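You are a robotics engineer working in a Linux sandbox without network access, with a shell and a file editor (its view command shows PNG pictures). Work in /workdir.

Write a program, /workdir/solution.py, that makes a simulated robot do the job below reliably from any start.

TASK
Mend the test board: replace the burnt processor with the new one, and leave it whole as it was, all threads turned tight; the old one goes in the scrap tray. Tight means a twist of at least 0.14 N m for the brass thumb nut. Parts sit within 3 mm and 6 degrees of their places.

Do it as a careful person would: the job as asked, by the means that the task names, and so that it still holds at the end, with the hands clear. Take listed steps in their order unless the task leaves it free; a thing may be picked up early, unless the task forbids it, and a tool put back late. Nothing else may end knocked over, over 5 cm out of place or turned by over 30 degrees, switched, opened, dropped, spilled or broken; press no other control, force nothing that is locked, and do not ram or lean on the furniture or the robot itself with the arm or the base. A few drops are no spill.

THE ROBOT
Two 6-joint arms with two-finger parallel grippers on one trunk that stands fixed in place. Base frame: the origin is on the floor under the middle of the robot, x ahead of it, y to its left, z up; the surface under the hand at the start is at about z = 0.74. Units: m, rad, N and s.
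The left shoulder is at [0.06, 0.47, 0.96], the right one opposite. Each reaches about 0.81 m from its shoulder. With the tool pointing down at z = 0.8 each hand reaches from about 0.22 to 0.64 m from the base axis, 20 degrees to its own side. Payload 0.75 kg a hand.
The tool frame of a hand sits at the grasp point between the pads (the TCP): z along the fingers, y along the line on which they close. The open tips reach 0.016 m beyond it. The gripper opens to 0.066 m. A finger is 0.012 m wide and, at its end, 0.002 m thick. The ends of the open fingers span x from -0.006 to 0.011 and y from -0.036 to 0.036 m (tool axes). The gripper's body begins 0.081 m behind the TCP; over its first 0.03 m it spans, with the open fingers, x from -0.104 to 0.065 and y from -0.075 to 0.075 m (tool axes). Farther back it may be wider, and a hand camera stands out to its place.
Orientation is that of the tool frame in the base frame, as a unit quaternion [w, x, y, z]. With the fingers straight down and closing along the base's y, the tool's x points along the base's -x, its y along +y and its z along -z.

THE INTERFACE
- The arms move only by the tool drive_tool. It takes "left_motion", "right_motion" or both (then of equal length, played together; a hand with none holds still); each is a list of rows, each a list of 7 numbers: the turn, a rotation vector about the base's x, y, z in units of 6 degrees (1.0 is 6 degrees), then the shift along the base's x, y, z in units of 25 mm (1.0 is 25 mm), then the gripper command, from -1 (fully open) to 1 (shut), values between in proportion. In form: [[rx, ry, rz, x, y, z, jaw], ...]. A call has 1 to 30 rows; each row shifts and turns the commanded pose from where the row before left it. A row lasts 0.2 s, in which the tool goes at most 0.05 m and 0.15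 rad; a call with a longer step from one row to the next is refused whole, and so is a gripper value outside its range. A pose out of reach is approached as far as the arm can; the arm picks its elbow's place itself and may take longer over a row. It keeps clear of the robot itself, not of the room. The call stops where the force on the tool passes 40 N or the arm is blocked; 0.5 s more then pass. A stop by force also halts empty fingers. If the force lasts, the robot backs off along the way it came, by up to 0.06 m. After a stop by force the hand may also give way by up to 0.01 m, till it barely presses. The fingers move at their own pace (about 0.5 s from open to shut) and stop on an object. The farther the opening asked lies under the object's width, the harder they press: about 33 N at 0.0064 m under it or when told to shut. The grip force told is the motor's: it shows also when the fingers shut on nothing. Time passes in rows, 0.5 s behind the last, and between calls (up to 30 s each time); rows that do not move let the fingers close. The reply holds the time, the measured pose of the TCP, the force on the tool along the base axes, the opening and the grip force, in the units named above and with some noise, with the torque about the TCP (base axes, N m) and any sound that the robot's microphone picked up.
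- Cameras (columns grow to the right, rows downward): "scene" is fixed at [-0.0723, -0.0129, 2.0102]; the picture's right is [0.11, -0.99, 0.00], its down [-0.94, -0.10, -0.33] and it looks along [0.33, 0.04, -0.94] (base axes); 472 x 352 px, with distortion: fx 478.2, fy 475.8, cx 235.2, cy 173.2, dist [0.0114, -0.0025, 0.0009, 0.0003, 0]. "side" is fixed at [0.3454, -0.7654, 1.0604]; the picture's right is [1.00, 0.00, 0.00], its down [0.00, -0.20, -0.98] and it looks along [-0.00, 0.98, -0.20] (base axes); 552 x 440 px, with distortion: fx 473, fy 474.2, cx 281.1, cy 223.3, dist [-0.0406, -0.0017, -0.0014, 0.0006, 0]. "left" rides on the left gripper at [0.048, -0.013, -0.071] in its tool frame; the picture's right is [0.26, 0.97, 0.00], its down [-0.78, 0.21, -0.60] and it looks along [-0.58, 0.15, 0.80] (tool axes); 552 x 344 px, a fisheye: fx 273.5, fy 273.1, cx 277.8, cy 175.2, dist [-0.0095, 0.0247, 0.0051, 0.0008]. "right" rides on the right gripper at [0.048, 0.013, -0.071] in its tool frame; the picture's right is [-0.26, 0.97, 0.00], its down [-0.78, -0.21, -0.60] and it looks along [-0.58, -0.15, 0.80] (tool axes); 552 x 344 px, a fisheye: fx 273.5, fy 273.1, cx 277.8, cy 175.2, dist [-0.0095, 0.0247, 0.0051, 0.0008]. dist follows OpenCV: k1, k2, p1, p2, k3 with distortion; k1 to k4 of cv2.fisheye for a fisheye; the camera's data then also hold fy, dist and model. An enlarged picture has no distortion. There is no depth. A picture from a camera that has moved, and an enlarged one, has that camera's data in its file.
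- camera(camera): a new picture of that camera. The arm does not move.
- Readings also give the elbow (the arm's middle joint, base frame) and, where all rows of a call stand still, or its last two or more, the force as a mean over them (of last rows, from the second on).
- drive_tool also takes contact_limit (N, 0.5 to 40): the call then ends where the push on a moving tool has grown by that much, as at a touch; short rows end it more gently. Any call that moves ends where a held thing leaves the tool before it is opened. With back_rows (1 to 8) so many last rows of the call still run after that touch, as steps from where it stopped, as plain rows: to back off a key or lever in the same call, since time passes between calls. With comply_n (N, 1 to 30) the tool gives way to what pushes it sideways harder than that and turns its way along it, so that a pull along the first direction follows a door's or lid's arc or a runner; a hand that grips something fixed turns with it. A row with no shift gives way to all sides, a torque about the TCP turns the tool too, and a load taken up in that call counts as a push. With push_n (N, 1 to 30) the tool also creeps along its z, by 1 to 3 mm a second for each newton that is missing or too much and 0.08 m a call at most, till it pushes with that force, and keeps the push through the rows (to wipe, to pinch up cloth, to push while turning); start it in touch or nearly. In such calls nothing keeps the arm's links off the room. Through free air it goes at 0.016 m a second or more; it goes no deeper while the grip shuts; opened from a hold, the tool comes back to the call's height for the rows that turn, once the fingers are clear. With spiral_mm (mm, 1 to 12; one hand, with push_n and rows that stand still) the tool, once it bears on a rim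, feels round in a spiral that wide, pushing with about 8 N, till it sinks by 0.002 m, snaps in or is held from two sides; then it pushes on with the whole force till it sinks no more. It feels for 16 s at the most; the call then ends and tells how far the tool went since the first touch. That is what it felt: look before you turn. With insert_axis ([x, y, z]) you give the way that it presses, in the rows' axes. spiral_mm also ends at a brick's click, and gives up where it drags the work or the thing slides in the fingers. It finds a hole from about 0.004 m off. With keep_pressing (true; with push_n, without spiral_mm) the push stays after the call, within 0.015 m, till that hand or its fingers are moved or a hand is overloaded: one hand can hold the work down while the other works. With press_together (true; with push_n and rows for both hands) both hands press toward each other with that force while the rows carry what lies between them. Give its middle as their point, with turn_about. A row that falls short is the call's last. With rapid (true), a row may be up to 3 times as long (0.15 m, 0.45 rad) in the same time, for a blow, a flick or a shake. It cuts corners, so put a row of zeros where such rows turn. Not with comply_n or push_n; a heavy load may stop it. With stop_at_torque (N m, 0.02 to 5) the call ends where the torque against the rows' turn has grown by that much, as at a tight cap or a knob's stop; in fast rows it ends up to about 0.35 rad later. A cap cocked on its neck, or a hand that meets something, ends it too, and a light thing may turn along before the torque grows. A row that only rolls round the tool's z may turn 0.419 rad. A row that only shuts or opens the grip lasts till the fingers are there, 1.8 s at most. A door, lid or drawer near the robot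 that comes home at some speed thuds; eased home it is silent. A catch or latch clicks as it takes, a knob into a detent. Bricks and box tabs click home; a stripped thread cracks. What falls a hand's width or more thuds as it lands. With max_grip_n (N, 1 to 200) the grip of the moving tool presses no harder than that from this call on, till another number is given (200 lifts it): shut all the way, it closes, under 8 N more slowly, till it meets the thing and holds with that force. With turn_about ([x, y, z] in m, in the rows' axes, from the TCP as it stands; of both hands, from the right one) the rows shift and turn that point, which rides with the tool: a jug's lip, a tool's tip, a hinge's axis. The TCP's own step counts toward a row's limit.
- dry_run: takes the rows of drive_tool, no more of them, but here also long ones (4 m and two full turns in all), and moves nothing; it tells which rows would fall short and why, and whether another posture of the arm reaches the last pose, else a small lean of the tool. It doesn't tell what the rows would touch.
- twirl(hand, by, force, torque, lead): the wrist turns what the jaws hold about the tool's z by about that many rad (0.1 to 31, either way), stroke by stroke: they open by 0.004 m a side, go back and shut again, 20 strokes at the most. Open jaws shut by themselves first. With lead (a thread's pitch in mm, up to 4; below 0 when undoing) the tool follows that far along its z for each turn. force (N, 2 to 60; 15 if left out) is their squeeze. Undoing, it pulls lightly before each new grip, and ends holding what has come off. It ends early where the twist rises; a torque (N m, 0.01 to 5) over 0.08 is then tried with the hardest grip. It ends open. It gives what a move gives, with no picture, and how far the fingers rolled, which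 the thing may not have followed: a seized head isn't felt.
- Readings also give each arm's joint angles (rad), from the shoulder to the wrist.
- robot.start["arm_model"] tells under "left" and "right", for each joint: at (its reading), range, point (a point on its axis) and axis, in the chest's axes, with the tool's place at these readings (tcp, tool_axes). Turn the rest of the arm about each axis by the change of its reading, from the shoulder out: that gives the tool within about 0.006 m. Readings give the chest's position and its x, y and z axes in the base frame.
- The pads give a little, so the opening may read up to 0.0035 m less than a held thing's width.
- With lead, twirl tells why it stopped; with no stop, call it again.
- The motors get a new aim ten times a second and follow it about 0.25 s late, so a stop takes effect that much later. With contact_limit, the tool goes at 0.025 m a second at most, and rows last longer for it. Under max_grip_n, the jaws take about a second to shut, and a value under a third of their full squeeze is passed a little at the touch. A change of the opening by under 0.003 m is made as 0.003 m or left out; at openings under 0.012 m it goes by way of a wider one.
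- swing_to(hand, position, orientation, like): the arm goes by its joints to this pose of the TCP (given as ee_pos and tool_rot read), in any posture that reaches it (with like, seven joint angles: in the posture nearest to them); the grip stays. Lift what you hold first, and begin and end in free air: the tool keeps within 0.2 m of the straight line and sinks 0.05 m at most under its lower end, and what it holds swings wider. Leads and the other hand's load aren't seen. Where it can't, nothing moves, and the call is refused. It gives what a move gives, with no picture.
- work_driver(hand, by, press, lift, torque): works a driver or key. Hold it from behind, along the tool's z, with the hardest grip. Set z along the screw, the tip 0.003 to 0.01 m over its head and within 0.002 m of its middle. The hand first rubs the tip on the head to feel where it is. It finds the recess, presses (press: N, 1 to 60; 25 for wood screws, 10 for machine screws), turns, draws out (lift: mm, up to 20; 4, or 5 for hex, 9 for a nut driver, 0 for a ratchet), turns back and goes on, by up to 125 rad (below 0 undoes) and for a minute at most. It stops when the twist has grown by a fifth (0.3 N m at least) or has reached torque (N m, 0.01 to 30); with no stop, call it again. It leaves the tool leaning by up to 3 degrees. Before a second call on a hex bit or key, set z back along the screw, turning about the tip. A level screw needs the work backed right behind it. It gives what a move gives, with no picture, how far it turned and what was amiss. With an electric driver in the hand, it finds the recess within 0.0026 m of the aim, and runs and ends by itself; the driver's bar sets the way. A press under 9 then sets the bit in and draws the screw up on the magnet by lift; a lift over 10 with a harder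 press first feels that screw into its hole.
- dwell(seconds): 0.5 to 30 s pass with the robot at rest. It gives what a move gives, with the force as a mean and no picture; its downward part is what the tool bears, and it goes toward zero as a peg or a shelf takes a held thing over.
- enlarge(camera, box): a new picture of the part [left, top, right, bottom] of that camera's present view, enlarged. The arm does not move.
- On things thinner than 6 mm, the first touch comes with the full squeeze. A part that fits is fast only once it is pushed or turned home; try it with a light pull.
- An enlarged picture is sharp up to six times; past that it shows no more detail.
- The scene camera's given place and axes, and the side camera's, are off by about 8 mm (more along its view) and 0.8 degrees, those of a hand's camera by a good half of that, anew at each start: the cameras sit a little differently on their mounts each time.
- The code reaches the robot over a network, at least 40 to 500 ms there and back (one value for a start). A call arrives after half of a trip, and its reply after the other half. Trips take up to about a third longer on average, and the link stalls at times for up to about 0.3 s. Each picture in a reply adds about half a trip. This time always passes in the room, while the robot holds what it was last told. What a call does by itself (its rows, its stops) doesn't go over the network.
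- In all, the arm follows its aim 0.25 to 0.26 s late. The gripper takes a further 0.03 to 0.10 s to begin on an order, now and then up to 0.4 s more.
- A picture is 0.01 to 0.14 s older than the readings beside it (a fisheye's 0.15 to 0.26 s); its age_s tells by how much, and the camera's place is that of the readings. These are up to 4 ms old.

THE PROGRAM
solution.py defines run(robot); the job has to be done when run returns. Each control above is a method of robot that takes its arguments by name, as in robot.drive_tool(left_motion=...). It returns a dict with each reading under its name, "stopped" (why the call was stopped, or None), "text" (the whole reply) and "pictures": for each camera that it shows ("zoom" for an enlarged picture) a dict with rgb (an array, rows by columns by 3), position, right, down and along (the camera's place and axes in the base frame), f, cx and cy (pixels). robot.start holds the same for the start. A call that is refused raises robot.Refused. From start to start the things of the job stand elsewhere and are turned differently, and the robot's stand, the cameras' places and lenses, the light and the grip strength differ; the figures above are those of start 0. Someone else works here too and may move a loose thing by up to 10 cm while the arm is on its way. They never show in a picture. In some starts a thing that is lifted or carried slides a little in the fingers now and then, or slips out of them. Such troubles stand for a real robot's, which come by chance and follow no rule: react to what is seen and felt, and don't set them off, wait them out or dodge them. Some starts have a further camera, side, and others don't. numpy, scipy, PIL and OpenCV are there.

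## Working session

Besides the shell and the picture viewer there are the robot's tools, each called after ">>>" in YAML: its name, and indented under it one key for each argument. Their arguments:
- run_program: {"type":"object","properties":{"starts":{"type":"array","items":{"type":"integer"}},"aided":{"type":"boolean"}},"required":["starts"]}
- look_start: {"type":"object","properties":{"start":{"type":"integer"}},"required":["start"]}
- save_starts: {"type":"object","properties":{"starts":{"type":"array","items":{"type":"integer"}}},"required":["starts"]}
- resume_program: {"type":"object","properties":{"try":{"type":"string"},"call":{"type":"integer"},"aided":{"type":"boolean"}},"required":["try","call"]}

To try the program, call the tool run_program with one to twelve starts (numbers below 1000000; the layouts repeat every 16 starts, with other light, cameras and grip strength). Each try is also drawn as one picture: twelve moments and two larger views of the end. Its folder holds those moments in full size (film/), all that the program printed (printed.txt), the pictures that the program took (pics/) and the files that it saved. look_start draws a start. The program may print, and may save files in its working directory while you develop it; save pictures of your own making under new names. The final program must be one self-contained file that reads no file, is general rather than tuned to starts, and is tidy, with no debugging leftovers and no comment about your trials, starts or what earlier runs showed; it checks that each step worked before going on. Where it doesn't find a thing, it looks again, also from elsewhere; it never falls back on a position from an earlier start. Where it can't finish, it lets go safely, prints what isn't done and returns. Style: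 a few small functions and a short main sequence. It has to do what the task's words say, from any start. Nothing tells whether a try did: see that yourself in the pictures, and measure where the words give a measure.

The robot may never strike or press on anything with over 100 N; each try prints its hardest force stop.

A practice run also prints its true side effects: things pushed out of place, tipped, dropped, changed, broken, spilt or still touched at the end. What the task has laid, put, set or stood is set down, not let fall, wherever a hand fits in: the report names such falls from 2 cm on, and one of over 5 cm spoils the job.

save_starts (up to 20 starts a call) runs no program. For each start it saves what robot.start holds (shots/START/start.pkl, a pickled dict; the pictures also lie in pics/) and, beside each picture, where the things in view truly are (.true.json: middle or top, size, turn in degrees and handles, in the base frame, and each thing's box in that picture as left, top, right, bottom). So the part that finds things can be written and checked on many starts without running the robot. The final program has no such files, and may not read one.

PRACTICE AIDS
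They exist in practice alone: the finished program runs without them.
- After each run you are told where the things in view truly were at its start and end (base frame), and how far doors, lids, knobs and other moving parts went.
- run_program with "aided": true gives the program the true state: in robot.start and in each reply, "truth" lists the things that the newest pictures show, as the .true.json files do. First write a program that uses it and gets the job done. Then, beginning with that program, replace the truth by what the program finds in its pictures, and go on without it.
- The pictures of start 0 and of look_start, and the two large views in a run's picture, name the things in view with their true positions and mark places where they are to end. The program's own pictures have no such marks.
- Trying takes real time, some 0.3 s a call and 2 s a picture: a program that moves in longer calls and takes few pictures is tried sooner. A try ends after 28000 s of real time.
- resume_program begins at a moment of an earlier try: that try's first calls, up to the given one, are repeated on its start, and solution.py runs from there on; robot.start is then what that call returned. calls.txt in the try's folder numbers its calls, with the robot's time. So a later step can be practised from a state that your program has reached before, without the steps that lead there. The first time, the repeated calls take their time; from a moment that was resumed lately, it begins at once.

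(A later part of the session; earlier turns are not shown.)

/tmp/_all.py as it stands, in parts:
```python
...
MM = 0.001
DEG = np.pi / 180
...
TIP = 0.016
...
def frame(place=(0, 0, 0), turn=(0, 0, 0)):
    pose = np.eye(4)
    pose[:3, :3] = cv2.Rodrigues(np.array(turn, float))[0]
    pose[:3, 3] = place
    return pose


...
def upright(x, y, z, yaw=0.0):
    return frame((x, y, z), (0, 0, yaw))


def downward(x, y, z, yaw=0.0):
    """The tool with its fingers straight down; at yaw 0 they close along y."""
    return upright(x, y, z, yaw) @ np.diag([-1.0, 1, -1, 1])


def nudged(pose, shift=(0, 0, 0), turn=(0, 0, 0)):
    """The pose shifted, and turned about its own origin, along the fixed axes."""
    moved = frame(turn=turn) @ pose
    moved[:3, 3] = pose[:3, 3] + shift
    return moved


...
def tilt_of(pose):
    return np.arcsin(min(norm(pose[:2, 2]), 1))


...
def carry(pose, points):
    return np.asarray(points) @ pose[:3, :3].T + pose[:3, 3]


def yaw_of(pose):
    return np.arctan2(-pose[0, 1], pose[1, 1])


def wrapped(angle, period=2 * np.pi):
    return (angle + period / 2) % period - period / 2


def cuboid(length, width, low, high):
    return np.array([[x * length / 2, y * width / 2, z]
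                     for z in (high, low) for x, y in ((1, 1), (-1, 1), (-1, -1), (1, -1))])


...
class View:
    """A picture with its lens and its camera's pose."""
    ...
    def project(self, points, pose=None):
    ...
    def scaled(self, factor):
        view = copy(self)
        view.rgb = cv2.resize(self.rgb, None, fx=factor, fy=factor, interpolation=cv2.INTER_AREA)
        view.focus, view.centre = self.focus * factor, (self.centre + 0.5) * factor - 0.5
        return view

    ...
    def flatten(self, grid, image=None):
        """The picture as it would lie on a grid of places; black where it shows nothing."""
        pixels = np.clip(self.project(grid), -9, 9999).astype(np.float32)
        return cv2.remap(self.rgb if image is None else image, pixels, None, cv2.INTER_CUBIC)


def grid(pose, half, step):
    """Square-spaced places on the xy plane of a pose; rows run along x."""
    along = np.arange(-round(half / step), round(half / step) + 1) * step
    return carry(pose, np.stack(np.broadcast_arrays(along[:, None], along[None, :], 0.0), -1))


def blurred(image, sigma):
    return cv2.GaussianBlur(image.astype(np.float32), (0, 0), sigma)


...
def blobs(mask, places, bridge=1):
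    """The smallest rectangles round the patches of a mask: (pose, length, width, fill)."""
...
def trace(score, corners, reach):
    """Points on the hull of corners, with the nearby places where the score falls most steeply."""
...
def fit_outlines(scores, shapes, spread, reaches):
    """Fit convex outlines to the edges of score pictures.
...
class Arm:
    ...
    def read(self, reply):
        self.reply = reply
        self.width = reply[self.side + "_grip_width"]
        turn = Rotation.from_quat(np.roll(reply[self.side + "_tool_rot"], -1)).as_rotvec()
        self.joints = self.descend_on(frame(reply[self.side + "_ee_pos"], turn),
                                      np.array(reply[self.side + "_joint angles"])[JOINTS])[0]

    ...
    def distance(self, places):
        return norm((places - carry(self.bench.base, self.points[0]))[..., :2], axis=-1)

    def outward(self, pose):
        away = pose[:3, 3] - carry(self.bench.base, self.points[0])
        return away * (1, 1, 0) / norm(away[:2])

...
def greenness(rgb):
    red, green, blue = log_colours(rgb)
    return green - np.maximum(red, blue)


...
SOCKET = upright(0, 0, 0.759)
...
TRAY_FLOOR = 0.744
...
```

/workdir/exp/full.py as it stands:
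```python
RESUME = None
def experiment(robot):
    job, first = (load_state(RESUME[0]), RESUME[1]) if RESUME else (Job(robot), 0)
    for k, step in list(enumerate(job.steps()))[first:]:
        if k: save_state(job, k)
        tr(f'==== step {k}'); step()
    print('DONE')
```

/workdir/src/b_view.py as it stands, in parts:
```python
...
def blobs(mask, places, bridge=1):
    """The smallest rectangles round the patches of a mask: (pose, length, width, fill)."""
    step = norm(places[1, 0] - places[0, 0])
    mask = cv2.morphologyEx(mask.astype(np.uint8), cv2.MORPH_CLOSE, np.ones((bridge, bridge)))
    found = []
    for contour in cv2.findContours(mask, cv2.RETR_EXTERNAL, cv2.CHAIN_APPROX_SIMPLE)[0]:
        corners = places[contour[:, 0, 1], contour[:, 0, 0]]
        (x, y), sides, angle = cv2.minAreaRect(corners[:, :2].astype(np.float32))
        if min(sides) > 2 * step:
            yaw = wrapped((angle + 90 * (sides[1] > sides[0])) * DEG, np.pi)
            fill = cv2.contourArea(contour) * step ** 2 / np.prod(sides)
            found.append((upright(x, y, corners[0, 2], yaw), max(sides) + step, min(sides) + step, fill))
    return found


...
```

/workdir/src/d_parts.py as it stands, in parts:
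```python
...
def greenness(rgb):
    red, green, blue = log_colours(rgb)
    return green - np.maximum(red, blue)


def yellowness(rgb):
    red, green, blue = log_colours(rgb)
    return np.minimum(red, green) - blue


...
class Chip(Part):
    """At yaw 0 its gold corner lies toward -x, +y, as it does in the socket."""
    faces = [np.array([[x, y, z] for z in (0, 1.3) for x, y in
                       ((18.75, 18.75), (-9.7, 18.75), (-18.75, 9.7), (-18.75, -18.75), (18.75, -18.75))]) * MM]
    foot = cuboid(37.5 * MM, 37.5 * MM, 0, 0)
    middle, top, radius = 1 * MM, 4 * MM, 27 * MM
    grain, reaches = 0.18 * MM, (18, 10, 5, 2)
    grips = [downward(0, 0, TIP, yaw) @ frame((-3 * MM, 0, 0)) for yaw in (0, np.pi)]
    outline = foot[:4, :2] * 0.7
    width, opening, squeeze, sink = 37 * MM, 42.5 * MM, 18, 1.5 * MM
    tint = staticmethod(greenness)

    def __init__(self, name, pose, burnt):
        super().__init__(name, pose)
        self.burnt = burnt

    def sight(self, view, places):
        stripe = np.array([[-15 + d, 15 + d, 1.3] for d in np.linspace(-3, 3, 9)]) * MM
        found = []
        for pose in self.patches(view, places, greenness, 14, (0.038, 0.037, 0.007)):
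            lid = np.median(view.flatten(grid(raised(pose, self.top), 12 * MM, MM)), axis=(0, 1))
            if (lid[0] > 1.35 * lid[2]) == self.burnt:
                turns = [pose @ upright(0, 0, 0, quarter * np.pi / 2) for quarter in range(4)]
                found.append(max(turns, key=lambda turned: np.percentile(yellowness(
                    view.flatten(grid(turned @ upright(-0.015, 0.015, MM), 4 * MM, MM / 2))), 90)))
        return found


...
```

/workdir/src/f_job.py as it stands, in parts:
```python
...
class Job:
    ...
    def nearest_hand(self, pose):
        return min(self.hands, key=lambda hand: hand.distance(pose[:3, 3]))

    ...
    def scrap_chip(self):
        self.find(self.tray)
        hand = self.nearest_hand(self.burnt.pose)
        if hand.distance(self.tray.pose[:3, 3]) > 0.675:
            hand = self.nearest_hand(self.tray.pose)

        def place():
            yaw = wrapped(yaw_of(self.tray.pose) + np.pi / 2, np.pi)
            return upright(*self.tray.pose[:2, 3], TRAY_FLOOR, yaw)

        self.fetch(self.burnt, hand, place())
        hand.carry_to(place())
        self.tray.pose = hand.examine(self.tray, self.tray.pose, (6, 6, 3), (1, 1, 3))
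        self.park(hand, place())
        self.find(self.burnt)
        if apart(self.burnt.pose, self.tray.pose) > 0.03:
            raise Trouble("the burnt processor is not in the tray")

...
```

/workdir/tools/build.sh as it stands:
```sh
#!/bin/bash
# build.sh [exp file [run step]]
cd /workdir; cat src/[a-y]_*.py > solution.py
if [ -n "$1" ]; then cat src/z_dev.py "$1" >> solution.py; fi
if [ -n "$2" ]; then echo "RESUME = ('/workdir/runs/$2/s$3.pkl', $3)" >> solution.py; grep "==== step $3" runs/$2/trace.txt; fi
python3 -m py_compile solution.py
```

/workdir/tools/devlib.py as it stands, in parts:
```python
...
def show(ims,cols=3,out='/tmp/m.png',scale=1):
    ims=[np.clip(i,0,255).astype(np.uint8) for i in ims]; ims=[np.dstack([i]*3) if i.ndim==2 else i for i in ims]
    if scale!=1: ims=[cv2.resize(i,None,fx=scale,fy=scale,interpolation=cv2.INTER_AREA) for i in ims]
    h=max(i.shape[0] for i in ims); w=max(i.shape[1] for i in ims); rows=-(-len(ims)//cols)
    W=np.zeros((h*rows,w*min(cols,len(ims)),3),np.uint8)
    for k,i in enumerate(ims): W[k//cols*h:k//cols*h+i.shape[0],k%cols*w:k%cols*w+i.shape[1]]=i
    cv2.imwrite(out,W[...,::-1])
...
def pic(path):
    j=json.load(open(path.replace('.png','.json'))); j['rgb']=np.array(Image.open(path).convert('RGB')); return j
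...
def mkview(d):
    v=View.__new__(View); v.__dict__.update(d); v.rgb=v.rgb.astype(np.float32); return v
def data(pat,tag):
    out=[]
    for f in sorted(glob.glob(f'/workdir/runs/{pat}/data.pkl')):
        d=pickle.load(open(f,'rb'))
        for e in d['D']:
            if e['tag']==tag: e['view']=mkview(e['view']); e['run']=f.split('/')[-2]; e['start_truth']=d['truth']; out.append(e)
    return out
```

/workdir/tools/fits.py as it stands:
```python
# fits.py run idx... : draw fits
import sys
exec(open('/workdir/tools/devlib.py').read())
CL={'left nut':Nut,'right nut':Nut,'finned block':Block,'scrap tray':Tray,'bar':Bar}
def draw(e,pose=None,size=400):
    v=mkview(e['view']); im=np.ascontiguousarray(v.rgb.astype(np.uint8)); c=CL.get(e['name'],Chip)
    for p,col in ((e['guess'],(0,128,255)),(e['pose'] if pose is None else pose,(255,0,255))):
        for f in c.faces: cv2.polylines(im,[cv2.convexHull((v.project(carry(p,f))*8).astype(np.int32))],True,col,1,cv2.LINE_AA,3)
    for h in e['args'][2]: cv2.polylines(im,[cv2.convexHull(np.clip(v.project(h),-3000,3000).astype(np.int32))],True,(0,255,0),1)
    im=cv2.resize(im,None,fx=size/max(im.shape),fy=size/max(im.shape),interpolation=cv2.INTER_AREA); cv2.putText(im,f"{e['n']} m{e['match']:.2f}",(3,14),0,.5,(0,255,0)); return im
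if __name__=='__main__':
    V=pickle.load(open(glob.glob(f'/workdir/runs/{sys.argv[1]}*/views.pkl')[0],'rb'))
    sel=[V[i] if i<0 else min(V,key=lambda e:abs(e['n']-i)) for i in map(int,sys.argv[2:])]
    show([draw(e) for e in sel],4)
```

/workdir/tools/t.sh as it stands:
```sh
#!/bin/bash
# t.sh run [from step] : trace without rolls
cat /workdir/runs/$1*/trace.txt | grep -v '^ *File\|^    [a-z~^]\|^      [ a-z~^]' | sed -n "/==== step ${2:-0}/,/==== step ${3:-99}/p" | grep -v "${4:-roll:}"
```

View /tmp/m.png

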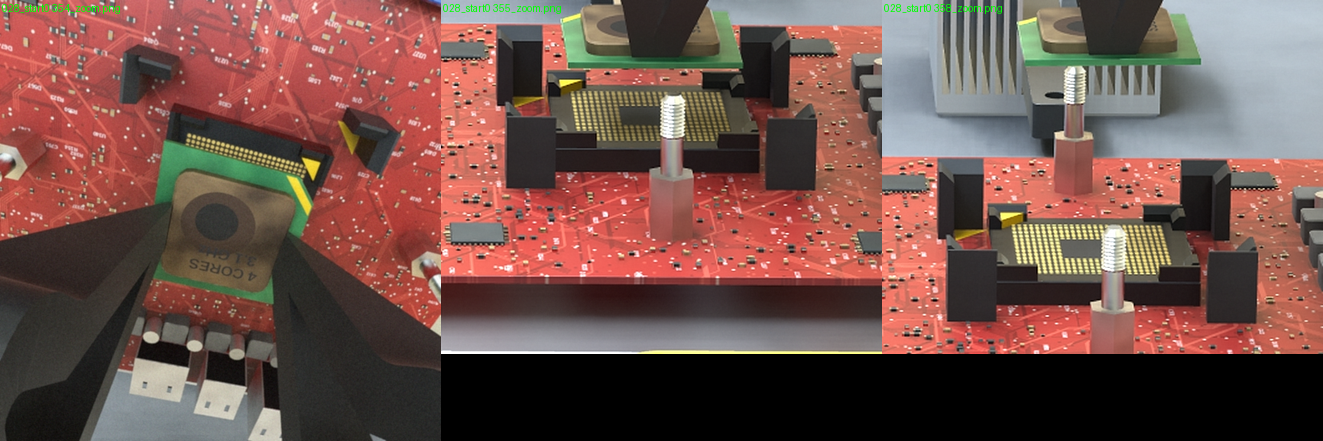

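```bash
cd /workdir
cat > /tmp/t.py <<'E'
exec(open('/workdir/tools/devlib.py').read())
def fit(view,pose,hidden,z):
    view = view.scaled(norm(pose[:3, 3] - view.pose[:3, 3]) / view.focus[0] / 0.00018)
    score = blurred(greenness(view.rgb), 1.0)
    for corners in hidden:
        hull = cv2.convexHull(np.clip(view.project(corners), -3000, 3000).astype(np.int32))
        cv2.fillConvexPoly(score, hull, np.nan); cv2.polylines(score, [hull], True, np.nan, 6)
    pose=upright(pose[0,3],pose[1,3],z,yaw_of(pose))
    def face(h,c): return np.array([[x,y,z] for z in (0,1.6) for x,y in ((h,h),(-c,h),(-h,c),(-h,-h),(h,-h))])*MM
    x,m=fit_outlines([score],lambda x:[view.project(carry(pose@upright(x[0],x[1],0,x[2]),face(18.75+x[3],9.7+x[4])))],np.array([.004,.004,.05,2,2]),(18,10,5,2))
    return (pose@upright(x[0],x[1],0,x[2]))[:2,3]/MM, 2*(18.75+x[3]), 9.7+x[4], m
for r in ('027_start0','028_start0'):
    for e in pickle.load(open(f'runs/{r}/views.pkl','rb')):
        if 'burnt' in e['name']: print(r,e['n'],fit(mkview(e['view']),e['pose'],e['args'][2],.759))
d=pickle.load(open('runs/025_start16/data.pkl','rb')); print({e['tag'] for e in d['D']}, d['D'][0].keys())
for tag in ('chip','new processor','fresh'):
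  for e in data('025*',tag): print(e['run'],{k:v for k,v in e.items() if k not in('view','start_truth','truth')}.keys())
E
python3 /tmp/t.py; grep -h -i -A8 'new processor' shots/0/*scene*.true.json shots/0/pics/*scene*.true.json 2>/dev/null | head -40
```

```text
027_start0 284 (array([0.07, 0.48]), np.float64(37.974023077599064), np.float64(9.492863691608216), np.float64(0.99))
027_start0 289 (array([-1.33,  1.7 ]), np.float64(41.110666485254754), np.float64(4.89858058387958), np.float64(0.785))
028_start0 279 (array([1.55, 1.28]), np.float64(40.22730169188156), np.float64(8.52152254508913), np.float64(0.7883211678832117))
028_start0 289 (array([1.2 , 1.72]), np.float64(39.813212494926475), np.float64(8.427363010508717), np.float64(0.705))
028_start0 295 (array([ 0.63, -0.03]), np.float64(37.96248685363698), np.float64(9.33257472812189), np.float64(0.9657142857142857))
{'chip', 'block', 'nut', 'survey', 'tray'} dict_keys(['tag', 'view', 'side', 'tool', 'width', 'truth'])
025_start16 dict_keys(['tag', 'side', 'tool', 'width', 'run'])
025_start16 dict_keys(['tag', 'side', 'tool', 'width', 'run'])
025_start16 dict_keys(['tag', 'side', 'tool', 'width', 'run'])
025_start16 dict_keys(['tag', 'side', 'tool', 'width', 'run'])
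025_start26 dict_keys(['tag', 'side', 'tool', 'width', 'run'])
025_start26 dict_keys(['tag', 'side', 'tool', 'width', 'run'])
025_start26 dict_keys(['tag', 'side', 'tool', 'width', 'run'])
025_start26 dict_keys(['tag', 'side', 'tool', 'width', 'run'])
025_start28 dict_keys(['tag', 'side', 'tool', 'width', 'run'])
025_start28 dict_keys(['tag', 'side', 'tool', 'width', 'run'])
{"time_s": 0.0, "things": [{"name": "new processor", "centre": [0.267, 0.008, 0.755], "size": [0.038, 0.038, 0.004], "yaw": -86.0, "tilt": 0, "foot_top_z": [0.753, 0.757], "box": [236, 205, 250, 219]}, {"name": "finned aluminium block", "centre": [0.412, 0.112, 0.78], "size": [0.058, 0.058, 0.034], "yaw": -90.0, "tilt": 0, "foot_top_z": [0.763, 0.797], "box": [198, 141, 223, 167]}, {"name": "black clamp bar", "centre": [0.412, 0.112, 0.773], "size": [0.136, 0.013, 0.009], "yaw": -90.0, "tilt": 0, "foot_top_z": [0.769, 0.778], "box": [187, 151, 236, 161]}, {"name": "brass thumb nut", "centre": [0.412, 0.172, 0.788], "size": [0.022, 0.022, 0.021], "yaw": -90.0, "tilt": 0, "foot_top_z": [0.778, 0.799], "box": [184, 146, 193, 155]}, {"name": "brass thumb nut", "centre": [0.412, 0.052, 0.788], "size": [0.022, 0.022, 0.021], "yaw": -90.0, "tilt": 0, "foot_top_z": [0.778, 0.799], "box": [229, 150, 237, 159]}, {"name": "rig scrap", "top": [0.437, -0.088, 0.744], "size": [0.104, 0.079], "yaw": -90.0}, {"name": "pink chip rest", "centre": [0.262, 0.317, 0.746], "size": [0.056, 0.056, 0.013], "yaw": -90.0, "tilt": 0, "foot_top_z": [0.74, 0.753], "box": [118, 192, 141, 213]}, {"name": "pink chip rest", "centre": [0.267, 0.008, 0.746], "size": [0.056, 0.056, 0.013], "yaw": -86.0, "tilt": 0, "foot_top_z": [0.74, 0.753], "box": [232, 203, 253, 223]}, {"name": "scrap tray", "centre": [0.437, -0.088, 0.751], "size":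 [0.11, 0.085, 0.022], "yaw": -90.0, "tilt": 0, "foot_top_z": [0.74, 0.762], "box": [263, 152, 297, 174]}, {"name": "swab tube", "centre": [0.315, 0.507, 0.781], "size": [0.024, 0.024, 0.083], "yaw": -90.0, "tilt": 0, "foot_top_z": [0.74, 0.823], "box": [52, 164, 70, 181]}, {"name": "black blower", "centre": [0.267, -0.265, 0.745], "size": [0.06, 0.06, 0.01], "yaw": -98.0, "tilt": 0, "foot_top_z": [0.74, 0.75], "box": [332, 211, 358, 237]}, {"name": "disk caddy", "centre": [0.387, -0.263, 0.745], "size": [0.07, 0.1, 0.01], "yaw": -87.0, "tilt": 0, "foot_top_z": [0.74, 0.749], "box": [332, 173, 360, 200]}, {"name": "test board leaflet", "centre": [0.689, 0.059, 0.873], "size": [0.42, 0.193, 0.265], "yaw": -72.0, "tilt": 0, "foot_top_z": [0.74, 1.005], "box": [155, -7, 318, 116]}, {"name": "green swab lid", "centre": [0.315, 0.563, 0.748], "size": [0.026, 0.026, 0.016], "yaw": -90.0, "tilt": 0, "foot_top_z": [0.74, 0.756], "box": [40, 170, 51, 180]}, {"name": "yellow dusting brush", "centre": [0.315, 0.62, 0.785], "size": [0.027, 0.014, 0.09], "yaw": -90.0, "tilt": 0, "foot_top_z": [0.74, 0.83]}]}
```

```bash
cd /workdir && python3 - <<'E'
import pickle
L=pickle.load(open('runs/027_start0/log.pkl','rb'))
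for n,name,kw,r in L:
    if 272<n<282: print(n,name,{k:v for k,v in kw.items() if 'motion' not in k})
E
sed -n '273,282p' runs/027_start0/calls.txt; ls runs/027_start0/pics | tail -24
```

```text
273 drive_tool {}
274 drive_tool {}
275 swing_to {'hand': 'left', 'position': [0.3042506781691226, 0.5212415203368931, 1.0276039131693095], 'orientation': [-0.006719971022657727, 0.0308796058600194, 0.9994719476614226, -0.0075576298710061255], 'like': [-0.21481131275361462, -0.33191015264416024, 0.0, 2.038083460111928, 0.009625964462513585, 1.4715699798165864, -0.27676019675711894]}
276 enlarge {'camera': 'scene', 'box': [228, 109, 335, 211]}
277 enlarge {'camera': 'scene', 'box': [153, 107, 266, 210]}
278 enlarge {'camera': 'scene', 'box': [154, 110, 265, 212]}
279 enlarge {'camera': 'scene', 'box': [52, 51, 344, 322]}
280 drive_tool {}
281 swing_to {'hand': 'left', 'position': [0.4262788297023514, 0.11658168746610882, 0.871789131869545], 'orientation': [-0.010880113760616508, 0.023722469455212124, 0.9996487026737911, 0.004619394993808546], 'like': [0.7646929459937631, 0.6683354789738546, 0.0, 1.2429065431549122, 0.007160718988388038, 1.2821588028811248, 0.7157040362805929]}
273 410.8 s drive_tool
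274 415.5 s drive_tool
275 416.3 s swing_to
276 416.5 s enlarge
277 416.8 s enlarge
278 417.0 s enlarge
279 417.3 s enlarge
280 421.6 s drive_tool
281 422.5 s swing_to
282 422.6 s camera
301_zoom.json
301_zoom.png
302_zoom.json
302_zoom.png
304_zoom.json
304_zoom.png
313_zoom.json
313_zoom.png
314_zoom.json
314_zoom.png
315_zoom.json
315_zoom.png
316_zoom.json
316_zoom.png
319_left.json
319_left.png
320_zoom.json
320_zoom.png
321_zoom.json
321_zoom.png
325_left.json
325_left.png
326_zoom.json
326_zoom.png
```

```bash
cd /workdir && cat >> tools/devlib.py <<'E'
class _Rob: pass
def load_job(path):
    class U(pickle.Unpickler):
        def persistent_load(s, i): return None
    d = U(open(path, 'rb')).load(); made = {}
    def build(o):
        if isinstance(o, list): return [build(v) for v in o]
        if isinstance(o, dict) and '__c' in o:
            if id(o) not in made:
                c = globals()[o['__c']]; made[id(o)] = x = c.__new__(c); x.__dict__.update({k: build(v) for k, v in o.items() if k != '__c'})
            return made[id(o)]
        return o
    return build(d['job'])
def scene_view(job, path):
    v = View(pic(path)); v.pose = job.bench.shift @ v.pose; return v
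E
cat > /tmp/t.py <<'E'
exec(open('/workdir/tools/devlib.py').read())
job=load_job('runs/027_start0/s4.pkl'); ims=[]
for f,z in ((314,.759),(315,.74)):
    v=scene_view(job,f'runs/027_start0/pics/{f}_zoom.png'); places=grid(upright(0,0,z),.14,.0005)
    fl=v.flatten(places+(0,0,.001)); g=blurred(greenness(fl),1.0)
    print([(p[:2,3]/MM,l/MM,w/MM,f_) for p,l,w,f_ in blobs(g>14,places,5) if l>.02])
    ims+=[fl[200:360,200:360],(g*4)[200:360,200:360],(g>14)[200:360,200:360]*255.]
show(ims,3,scale=2)
E
python3 /tmp/t.py
```

```text
[(array([-0.04, -0.04]), np.float64(41.110142052173615), np.float64(40.85302624106407), np.float64(0.40793483527692376)), (array([-133.5, -103. ]), np.float64(37.50000047683716), np.float64(13.499996542930603), np.float64(0.3874741105208216))]
[(array([7.28, 2.16]), np.float64(41.49556803703308), np.float64(41.44410315155983), np.float64(0.9290140801769883)), (array([-130.75, -103.  ]), np.float64(38.50000250339508), np.float64(19.00000023841858), np.float64(0.3252133456501484))]
```

View /tmp/m.png

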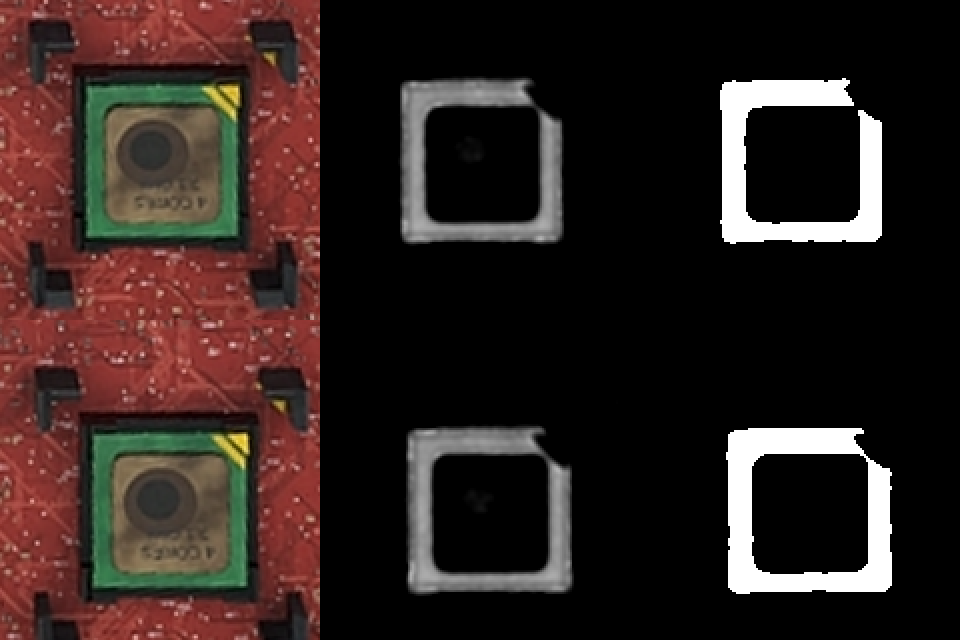

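```bash
cd /workdir && python3 - <<'E'
import re
def sub(f,a,b):
    s=open(f).read(); assert s.count(a)==1,(f,a,s.count(a)); open(f,'w').write(s.replace(a,b))
sub('src/b_view.py',"fill = cv2.contourArea(contour) * step","fill = cv2.contourArea(cv2.convexHull(contour)) * step")
sub('src/d_parts.py','''    faces = [np.array([[x, y, z] for z in (0, 1.3) for x, y in
                       ((18.75, 18.75), (-9.7, 18.75), (-18.75, 9.7), (-18.75, -18.75), (18.75, -18.75))]) * MM]
    foot = cuboid(37.5 * MM, 37.5 * MM, 0, 0)
    middle, top, radius = 1 * MM, 4 * MM, 27 * MM
    grain, reaches = 0.18 * MM, (18, 10, 5, 2)
    grips = [downward(0, 0, TIP, yaw) @ frame((-3 * MM, 0, 0)) for yaw in (0, np.pi)]
    outline = foot[:4, :2] * 0.7
    width, opening, squeeze, sink = 37 * MM, 42.5 * MM, 18, 1.5 * MM
''','''    faces = [np.array([[x, y, z] for z in (0, 1.6)
                       for x, y in ((19, 19), (-9.4, 19), (-19, 9.4), (-19, -19), (19, -19))]) * MM]
    foot = cuboid(38 * MM, 38 * MM, 0, 0)
    middle, top, radius = 1.6 * MM, 4.4 * MM, 27 * MM
    grain, reaches = 0.18 * MM, (18, 10, 5, 2)
    grips = [downward(0, 0, TIP + 1.6 * MM, quarter * np.pi / 2) @ frame((-3 * MM, 0, 0)) for quarter in range(4)]
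    outline = foot[:4, :2] * 0.7
    width, opening, squeeze, sink = 28 * MM, 35 * MM, 200, 3 * MM
''')
sub('src/d_parts.py','''        stripe = np.array([[-15 + d, 15 + d, 1.3] for d in np.linspace(-3, 3, 9)]) * MM
''','')
sub('src/f_job.py','''        if hand.distance(self.tray.pose[:3, 3]) > 0.675:
            hand = self.nearest_hand(self.tray.pose)

        def place():
            yaw = wrapped(yaw_of(self.tray.pose) + np.pi / 2, np.pi)
            return upright(*self.tray.pose[:2, 3], TRAY_FLOOR, yaw)
''','''        if hand.distance(self.tray.pose[:3, 3]) > 0.68:
            hand = self.nearest_hand(self.tray.pose)

        def place():
            middle = upright(*self.tray.pose[:2, 3], TRAY_FLOOR, wrapped(yaw_of(self.tray.pose), np.pi / 2))
            return nudged(middle, -0.012 * hand.outward(middle))
''')
E
tools/build.sh exp/full.py 027_start0 4
```

```text
 272 ==== step 4
```

>>> resume_program:
  try: "027_start0"
  call: 272
  aided: true

```text
start 0: the program ran to its end; ended at 437 s after 25 calls; force stops 0; side effects: none; picture: runs/029_start0/film.png
truly, at the start (base frame, m): new processor middle [0.267, 0.008, 0.755], turned -86.0 degrees; finned aluminium block middle [0.412, 0.112, 0.78], turned -90.0 degrees; black clamp bar middle [0.412, 0.112, 0.773], turned -90.0 degrees; brass thumb nut middle [0.412, 0.172, 0.788], turned -90.0 degrees; brass thumb nut middle [0.412, 0.052, 0.788], turned -90.0 degrees; rig scrap top [0.437, -0.088, 0.744], turned -90.0 degrees; pink chip rest middle [0.262, 0.317, 0.746], turned -90.0 degrees; pink chip rest middle [0.267, 0.008, 0.746], turned -86.0 degrees; scrap tray middle [0.437, -0.088, 0.751], turned -90.0 degrees; swab tube middle [0.315, 0.507, 0.781], turned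 -90.0 degrees; black blower middle [0.267, -0.265, 0.745], turned -98.0 degrees; disk caddy middle [0.387, -0.263, 0.745], turned -87.0 degrees; test board leaflet middle [0.689, 0.059, 0.873], turned -72.0 degrees; green swab lid middle [0.315, 0.563, 0.748], turned -90.0 degrees; yellow dusting brush middle [0.315, 0.62, 0.785], turned -90.0 degrees
truly, at the end (base frame, m): new processor middle [0.267, 0.008, 0.755], turned -86.0 degrees; finned aluminium block middle [0.413, 0.305, 0.757], turned -90.0 degrees; black clamp bar middle [0.413, 0.305, 0.75], turned -90.0 degrees; brass thumb nut middle [0.294, 0.252, 0.75], turned 58.0 degrees; brass thumb nut middle [0.256, 0.246, 0.75], turned 76.0 degrees; burnt processor middle [0.412, 0.112, 0.761], turned -90.0 degrees; rig scrap top [0.437, -0.088, 0.744], turned -90.0 degrees; pink chip rest middle [0.267, 0.008, 0.746], turned -86.0 degrees; scrap tray middle [0.437, -0.088, 0.751], turned -90.0 degrees; pink chip rest middle [0.262, 0.317, 0.746], turned -90.0 degrees; test board leaflet middle [0.689, 0.059, 0.873], turned -72.0 degrees; blue main board middle [0.327, -0.41, 0.748], turned -88.0 degrees; pink cooler rest middle [0.497, -0.36, 0.748], turned -90.0 degrees; black blower middle [0.267, -0.265, 0.745], turned -98.0 degrees; disk caddy middle [0.387, -0.263, 0.745], turned -87.0 degrees; copper heat pipe middle [0.497, -0.358, 0.753], turned -90.0 degrees
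FAILED Trouble('the fingers missed the burnt processor')
```

```bash
cd /workdir && tools/t.sh 029; python3 - <<'E'
import pickle,numpy as np
L=pickle.load(open('runs/029_start0/log.pkl','rb'))
for n,name,kw,r in L[-6:]:
    print(n,name,{k:(np.round(v,2).tolist() if 'motion' in k and len(v)<5 else v if 'motion' not in k else len(v)) for k,v in kw.items()})
    if 'left_ee_pos' in r: print('    ',r['left_ee_pos'],r['left_force'],r['left_grip_width'],r['left_grasp_force'])
E
```

```text
292 drive_tool {'left_motion': [[0.06, 0.02, 0.02, -0.02, 0.05, 0.0, -0.06]]}
     [0.4158, 0.116, 0.7957] [6.5, -6.8, -1.7] 0.035 0.0
293 drive_tool {'left_motion': [[0.05, 0.02, 0.02, -0.02, 0.04, 0.0, -0.06]]}
     [0.4159, 0.1175, 0.7959] [3.2, -3.6, -2.1] 0.035 0.0
294 drive_tool {'left_motion': [[-0.02, 0.02, -0.02, -0.02, -0.02, 0.0, -0.06]]}
     [0.4149, 0.1177, 0.796] [-0.4, 0.1, -2.0] 0.035 0.0
295 drive_tool {'left_motion': [[-0.03, -0.02, -0.03, 0.02, -0.02, -0.0, -0.06]]}
     [0.4152, 0.1173, 0.796] [7.9, -6.3, -1.0] 0.035 0.0
296 drive_tool {'left_motion': [[0.03, 0.11, 0.02, -0.03, 0.04, -0.45, -0.06], [-0.05, -0.03, 0.0, 0.07, -0.07, -0.04, -0.06], [-0.01, 0.02, 0.0, 0.0, -0.0, -0.11, -0.06], [-0.01, 0.02, 0.0, 0.0, -0.0, -0.11, -0.06]]}
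     [0.4156, 0.1157, 0.7854] [-4.9, 3.9, 3.7] 0.035 0.1
297 drive_tool {'left_motion': [[0.0, 0.0, 0.0, 0.0, 0.0, 0.0, 1.0]], 'max_grip_n': 200}
     [0.4154, 0.1159, 0.7835] [-8.9, 9.5, 1.2] 0.0 25.9
```

```bash
cd /workdir && cat runs/029*/trace.txt | head -30
```

```text
 272 ==== step 4
 276 find: scrap tray [  25.7 -200.5    0. ] y-90.0 t0.0
 277 find: burnt processor [-0.3  0.  19. ] y-0.0 t0.0 T:(0,0,19 y0 t0)
 282 fit: burnt processor [ 0.7  2.1 30.8] y0.3 t3.0 d[ 0.2  2.3 11.8] m0.73 T:(0,0,19 y0 t0)
 287 fit: burnt processor [ 0.8  2.9 29.5] y0.0 t0.8 d[ 0.1  0.8 -1.3] m0.61 T:(0,0,19 y0 t0)
 296 lower: l [ 1.  -1.4 44.2] y-90.1 t0.4 F[-4.9  3.9  3.7] w35.0 g0.1 off [ 0.2 -1.3 -2.9]
 297    xx close_on: the fingers missed the burnt processor
 297 Traceback (most recent call last):
  File "solution.py", line 1192, in run
    try: experiment(robot)
         ~~~~~~~~~~^^^^^^^
  File "solution.py", line 1200, in experiment
    tr(f'==== step {k}'); step()
                          ~~~~^^
  File "solution.py", line 1065, in scrap_chip
    self.fetch(self.burnt, hand, place())
    ~~~~~~~~~~^^^^^^^^^^^^^^^^^^^^^^^^^^^
  File "solution.py", line 1041, in fetch
    self.use(hand).pick(part, target)
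    ~~~~~~~~~~~~~~~~~~~^^^^^^^^^^^^^^
  File "solution.py", line 836, in pick
    self.close_on(part)
    ~~~~~~~~~~~~~^^^^^^
  File "solution.py", line 1142, in g
    try: r = f(self, *a, **k)
             ~^^^^^^^^^^^^^^^
  File "solution.py", line 832, in close_on
    raise Trouble(f"the fingers missed the {part.name}")
<run_path>.Trouble: the fingers missed the burnt processor
```

```bash
cd /workdir && cat > tools/t.sh <<'E'
#!/bin/bash
# t.sh run [from step] [to step] [hide pattern]: trace without rolls
cat /workdir/runs/$1*/trace.txt | grep -v '^ *File\|^    [a-z~^]\|^      [ a-z~^]' | awk -v a=${2:-0} -v b=${3:-99} '/==== step/{k=$4} k>=a && k<b' | grep -v "${4:-roll:}"
E
python3 tools/fits.py 029 282 287
```

```text
(no output)
```

View /tmp/m.png

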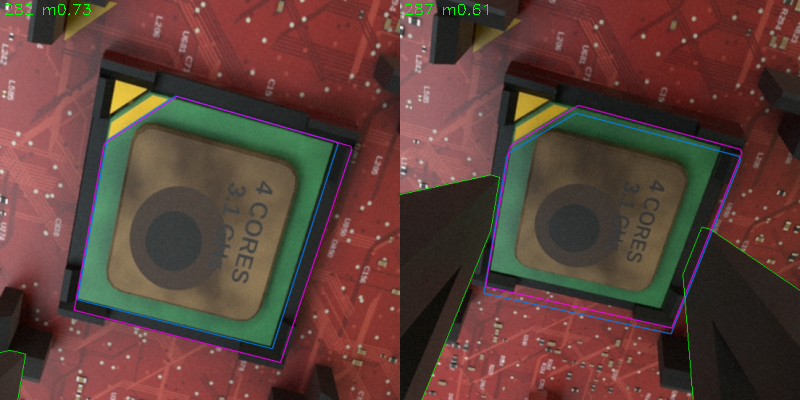

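```bash
cd /workdir && cat > tools/sub.py <<'E'
def sub(f,a,b):
    f='/workdir/src/'+f if '/' not in f else f
    s=open(f).read(); assert s.count(a)==1,(f,a,s.count(a)); open(f,'w').write(s.replace(a,b))
E
python3 - <<'E'
exec(open('/workdir/tools/sub.py').read())
sub('d_parts.py',"return green - np.maximum(red, blue)","return np.maximum(green - np.maximum(red, blue), 0)")
sub('d_parts.py',"return np.minimum(red, green) - blue","return np.maximum(np.minimum(red, green) - blue, 0)")
E
cat > /tmp/t.py <<'E'
exec(open('/workdir/tools/devlib.py').read())
c=Chip('c',SOCKET,True)
for r in ('027_start0','028_start0','029_start0'):
    for e in pickle.load(open(f'runs/{r}/views.pkl','rb')):
        if 'burnt' in e['name']:
            p,m=c.fit(mkview(e['view']),SOCKET,np.array([4,4,8])*MM,np.array([2,2,3])*DEG,e['args'][2]); print(r,e['n'],p[:3,3]/MM,yaw_of(p)/DEG,tilt_of(p)/DEG,m)
E
python3 /tmp/t.py; tools/build.sh exp/full.py 027_start0 4
```

```text
027_start0 284 [  0.07   0.49 759.04] 0.3011682652528622 0.5649370934977509 0.99
027_start0 289 [  0.09   0.24 759.35] 0.33515246255868125 0.595535724542809 0.935
028_start0 279 [  0.17   0.24 759.84] 0.34136597404740965 0.5988990248392906 0.9136690647482014
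028_start0 289 [  0.29   0.8  758.91] -0.5347280802313877 0.5614696387109098 0.95
028_start0 295 [  0.71  -0.02 758.84] 0.37108066154479113 0.4520658810798955 0.9943181818181818
029_start0 282 [  0.22  -0.28 758.79] 0.2488108305179948 0.469077315790193 0.96
029_start0 287 [  0.08  -0.29 759.16] 0.20734937863911657 0.13671093239045973 0.845
 272 ==== step 4
```

>>> resume_program:
  try: "027_start0"
  call: 272
  aided: true

```text
start 0: the program ran to its end; ended at 544 s after 120 calls; force stops 0; side effects: rig sink is still touched; picture: runs/030_start0/film.png
truly, at the start (base frame, m): new processor middle [0.267, 0.008, 0.755], turned -86.0 degrees; finned aluminium block middle [0.412, 0.112, 0.78], turned -90.0 degrees; black clamp bar middle [0.412, 0.112, 0.773], turned -90.0 degrees; brass thumb nut middle [0.412, 0.172, 0.788], turned -90.0 degrees; brass thumb nut middle [0.412, 0.052, 0.788], turned -90.0 degrees; rig scrap top [0.437, -0.088, 0.744], turned -90.0 degrees; pink chip rest middle [0.262, 0.317, 0.746], turned -90.0 degrees; pink chip rest middle [0.267, 0.008, 0.746], turned -86.0 degrees; scrap tray middle [0.437, -0.088, 0.751], turned -90.0 degrees; swab tube middle [0.315, 0.507, 0.781], turned -90.0 degrees; black blower middle [0.267, -0.265, 0.745], turned -98.0 degrees; disk caddy middle [0.387, -0.263, 0.745], turned -87.0 degrees; test board leaflet middle [0.689, 0.059, 0.873], turned -72.0 degrees; green swab lid middle [0.315, 0.563, 0.748], turned -90.0 degrees; yellow dusting brush middle [0.315, 0.62, 0.785], turned -90.0 degrees
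truly, at the end (base frame, m): new processor middle [0.412, 0.112, 0.761], turned -90.0 degrees; finned aluminium block middle [0.408, 0.113, 0.786], turned -90.0 degrees; black clamp bar middle [0.408, 0.113, 0.788], turned -90.0 degrees; brass thumb nut middle [0.294, 0.252, 0.75], turned 58.0 degrees; brass thumb nut middle [0.256, 0.246, 0.75], turned 76.0 degrees; burnt processor middle [0.433, -0.082, 0.746], turned -90.0 degrees; rig scrap top [0.437, -0.088, 0.744], turned -90.0 degrees; pink chip rest middle [0.267, 0.008, 0.746], turned -86.0 degrees; scrap tray middle [0.437, -0.088, 0.751], turned -90.0 degrees; pink chip rest middle [0.262, 0.317, 0.746], turned -90.0 degrees; test board leaflet middle [0.689, 0.059, 0.873], turned -72.0 degrees; blue main board middle [0.327, -0.41, 0.748], turned -88.0 degrees; pink cooler rest middle [0.497, -0.36, 0.748], turned -90.0 degrees; black blower middle [0.267, -0.265, 0.745], turned -98.0 degrees; disk caddy middle [0.387, -0.263, 0.745], turned -87.0 degrees; copper heat pipe middle [0.497, -0.358, 0.753], turned -90.0 degrees
FAILED Trouble('something is in the way of the finned block')
```

```bash
cd /workdir && tools/t.sh 030
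```

```text
 272 ==== step 4
 276 find: scrap tray [  25.7 -200.5    0. ] y-90.0 t0.0
 277 find: burnt processor [-0.3  0.3 19. ] y-0.0 t0.0 T:(0,0,19 y0 t0)
 282 fit: burnt processor [ 0.3 -0.3 18.8] y0.3 t0.3 d[-0.3 -0.2 -0.2] m0.94 T:(0,0,19 y0 t0)
 287 fit: burnt processor [-0.  -0.3 19.2] y0.0 t0.1 d[-0.3  0.   0.4] m0.75 T:(0,0,19 y0 t0)
 293 lower: l [ 0.9 -4.8 36.4] y-90.1 t0.3 F[-6.6  6.   6.7] w35.0 g0.0 off [ 1.  -1.5 -0.3]
 294 close_on: l [ 0.1 -4.9 36.5] y-89.9 t0.0 F[-7.7  7.4  7.2] w27.7 g33.3
 296 fit: burnt processor [ 0.  -0.6 48.7] y0.4 t0.5 d[ 0.4 -1.  -1.9] m0.99 T:(0,0,50 y0 t0)
 296 check_hold: [ 3.6  0.2 19.2] tilt [-0.3 -0.1]
 299 locate: FAILED
 300 fit: burnt processor [  15.  -188.8   49.3] y-1.3 t16.9 d[-0.1 -0.2 -0. ] m0.99 T:(13,-186,43 y-2 t17)
 300 check_hold: [ 3.4  0.2 19.2] tilt [-0.5  0.1]
 301 fit: scrap tray [  26.  -203.6   -1. ] y-89.7 t0.7 d[ 0.2 -3.1 -1. ] m0.92 T:(25,-200,0 y0 t0)
 303 fit: burnt processor [  15.1 -189.    49.7] y-1.4 t16.8 d[-0.   0.   0.1] m0.99 T:(13,-186,43 y-2 t17)
 303 check_hold: [ 3.4  0.2 19.1] tilt [-0.5  0.2]
 306 locate: FAILED
 307 fit: burnt processor [  18.4 -190.6   55.8] y-1.3 t18.3 d[0. 0. 0.] m0.99 T:(16,-187,48 y-2 t18)
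 307 check_hold: [ 3.4  0.2 19.1] tilt [-0.3  0.3]
 309 fit: burnt processor [  18.2 -191.    14.2] y-1.4 t18.9 d[-0.1 -0.   0.1] m1.00 T:(17,-188,5 y-2 t19)
 309 check_hold: [ 3.4  0.1 19. ] tilt [-0.9  0.2]
 310 lower: l [  15.  -189.7   30.1] y-88.4 t20.1 F[-7.  11.4 10. ] w27.7 g33.0 off [-0.6  1.5 -1.7]
 317 find: burnt processor [  20.6 -194.3    4. ] y-0.0 t0.0 T:(21,-194,4 y0 t0)
 317 ==== step 5
 318 find: new processor [-141.3 -103.5    0. ] y4.1 t0.0 T:(-145,-104,13 y4 t0)
 323 fit: new processor [-144.6 -104.9   11. ] y4.1 t1.2 d[-0.6  2.8 11. ] m0.99 T:(-145,-104,13 y4 t0)
 328 fit: new processor [-144.6 -105.2   12.1] y4.0 t0.7 d[-0.  -0.4  1. ] m0.99 T:(-145,-104,13 y4 t0)
 332 lower: l [-144.3 -107.6   30.4] y-86.1 t0.3 F[-0.9  2.9 11.5] w35.0 g0.0 off [0.1 0.6 0.8]
 333 close_on: l [-144.3 -108.    30.6] y-86.1 t0.3 F[-3.8  8.2 10.5] w27.7 g33.2
 335 fit: new processor [-143.3 -107.1   48.9] y3.5 t0.5 d[ 0.7 -2.1 -0.7] m1.00 T:(-143,-106,51 y3 t0)
 335 check_hold: [ 0.6  0.3 19.2] tilt [-0.2 -0.1]
 339 fit: new processor [ 0.3  0.2 47.7] y0.3 t0.7 d[ 0.1 -0.1 -0.5] m0.94 T:(0,1,50 y0 t0)
 339 check_hold: [ 0.5  0.4 19.7] tilt [0.3 0.3]
 342 fit: new processor [-1.   2.2 25. ] y0.2 t1.5 d[-0.2  0.3  1.4] m0.99 T:(-2,3,25 y0 t1)
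 342 check_hold: [ 0.9  0.2 18.3] tilt [-0.8 -0.3]
 346 lower: l [ 0.2 -1.6 36.5] y-89.4 t0.9 F[-9.5  9.2  8.5] w27.7 g33.4 off [ 0.3 -1.  -0.7]
 351 fit: new processor [ 0.3 -0.4 18.6] y-0.2 t0.3 d[ 0.3 -0.4 -0.4] m0.93 T:(0,0,19 y0 t0)
 351 ==== step 6
 355 find: finned block [  0.5 193.    0. ] y-0.0 t0.0 T:(1,193,0 y0 t0)
 360 fit: finned block [  0.4 193.   -0.6] y0.0 t0.4 d[-0.1 -0.4 -0.6] m1.00 T:(1,193,0 y0 t0)
 365 fit: finned block [  0.5 193.    0. ] y0.0 t0.5 d[ 0.1 -0.   0.6] m0.99 T:(1,193,0 y0 t0)
 375 trim: missed [0.5 0.8 0.9]
 376 lower: l [ -1.7 190.5  30.6] y-89.5 t0.1 F[-0.3  1.6  4.1] w65.7 g0.1 off [-2.2  0.  -1.5]
 377 close_on: l [ -1.5 190.4  30.5] y-89.7 t0.1 F[-0.2  0.4  5.1] w57.4 g33.2
 379 fit: finned block [  0.8 193.5  50.1] y0.6 t0.6 d[1.2 0.5 0.3] m0.68 T:(-2,193,50 y0 t0)
 379 check_hold: [ 3.2  3.2 30.1] tilt [-0.7 -0. ]
 383 fit: finned block [-2.9 -1.  45.8] y-0.9 t1.1 d[ 0.1 -0.6 -0.4] m0.83 T:(-6,0,46 y-1 t1)
 383 check_hold: [ 2.6  3.4 30.5] tilt [0.5 0.1]
 386 fit: finned block [-1.4  2.5 40.2] y0.1 t0.3 d[ 0.1 -0.  -0. ] m0.81 T:(-5,2,40 y0 t1)
 386 check_hold: [ 2.5  3.5 30.5] tilt [ 0.6 -0.1]
 392    xx lower: something is in the way of the finned block
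 392 Traceback (most recent call last):
<run_path>.Trouble: something is in the way of the finned block
```

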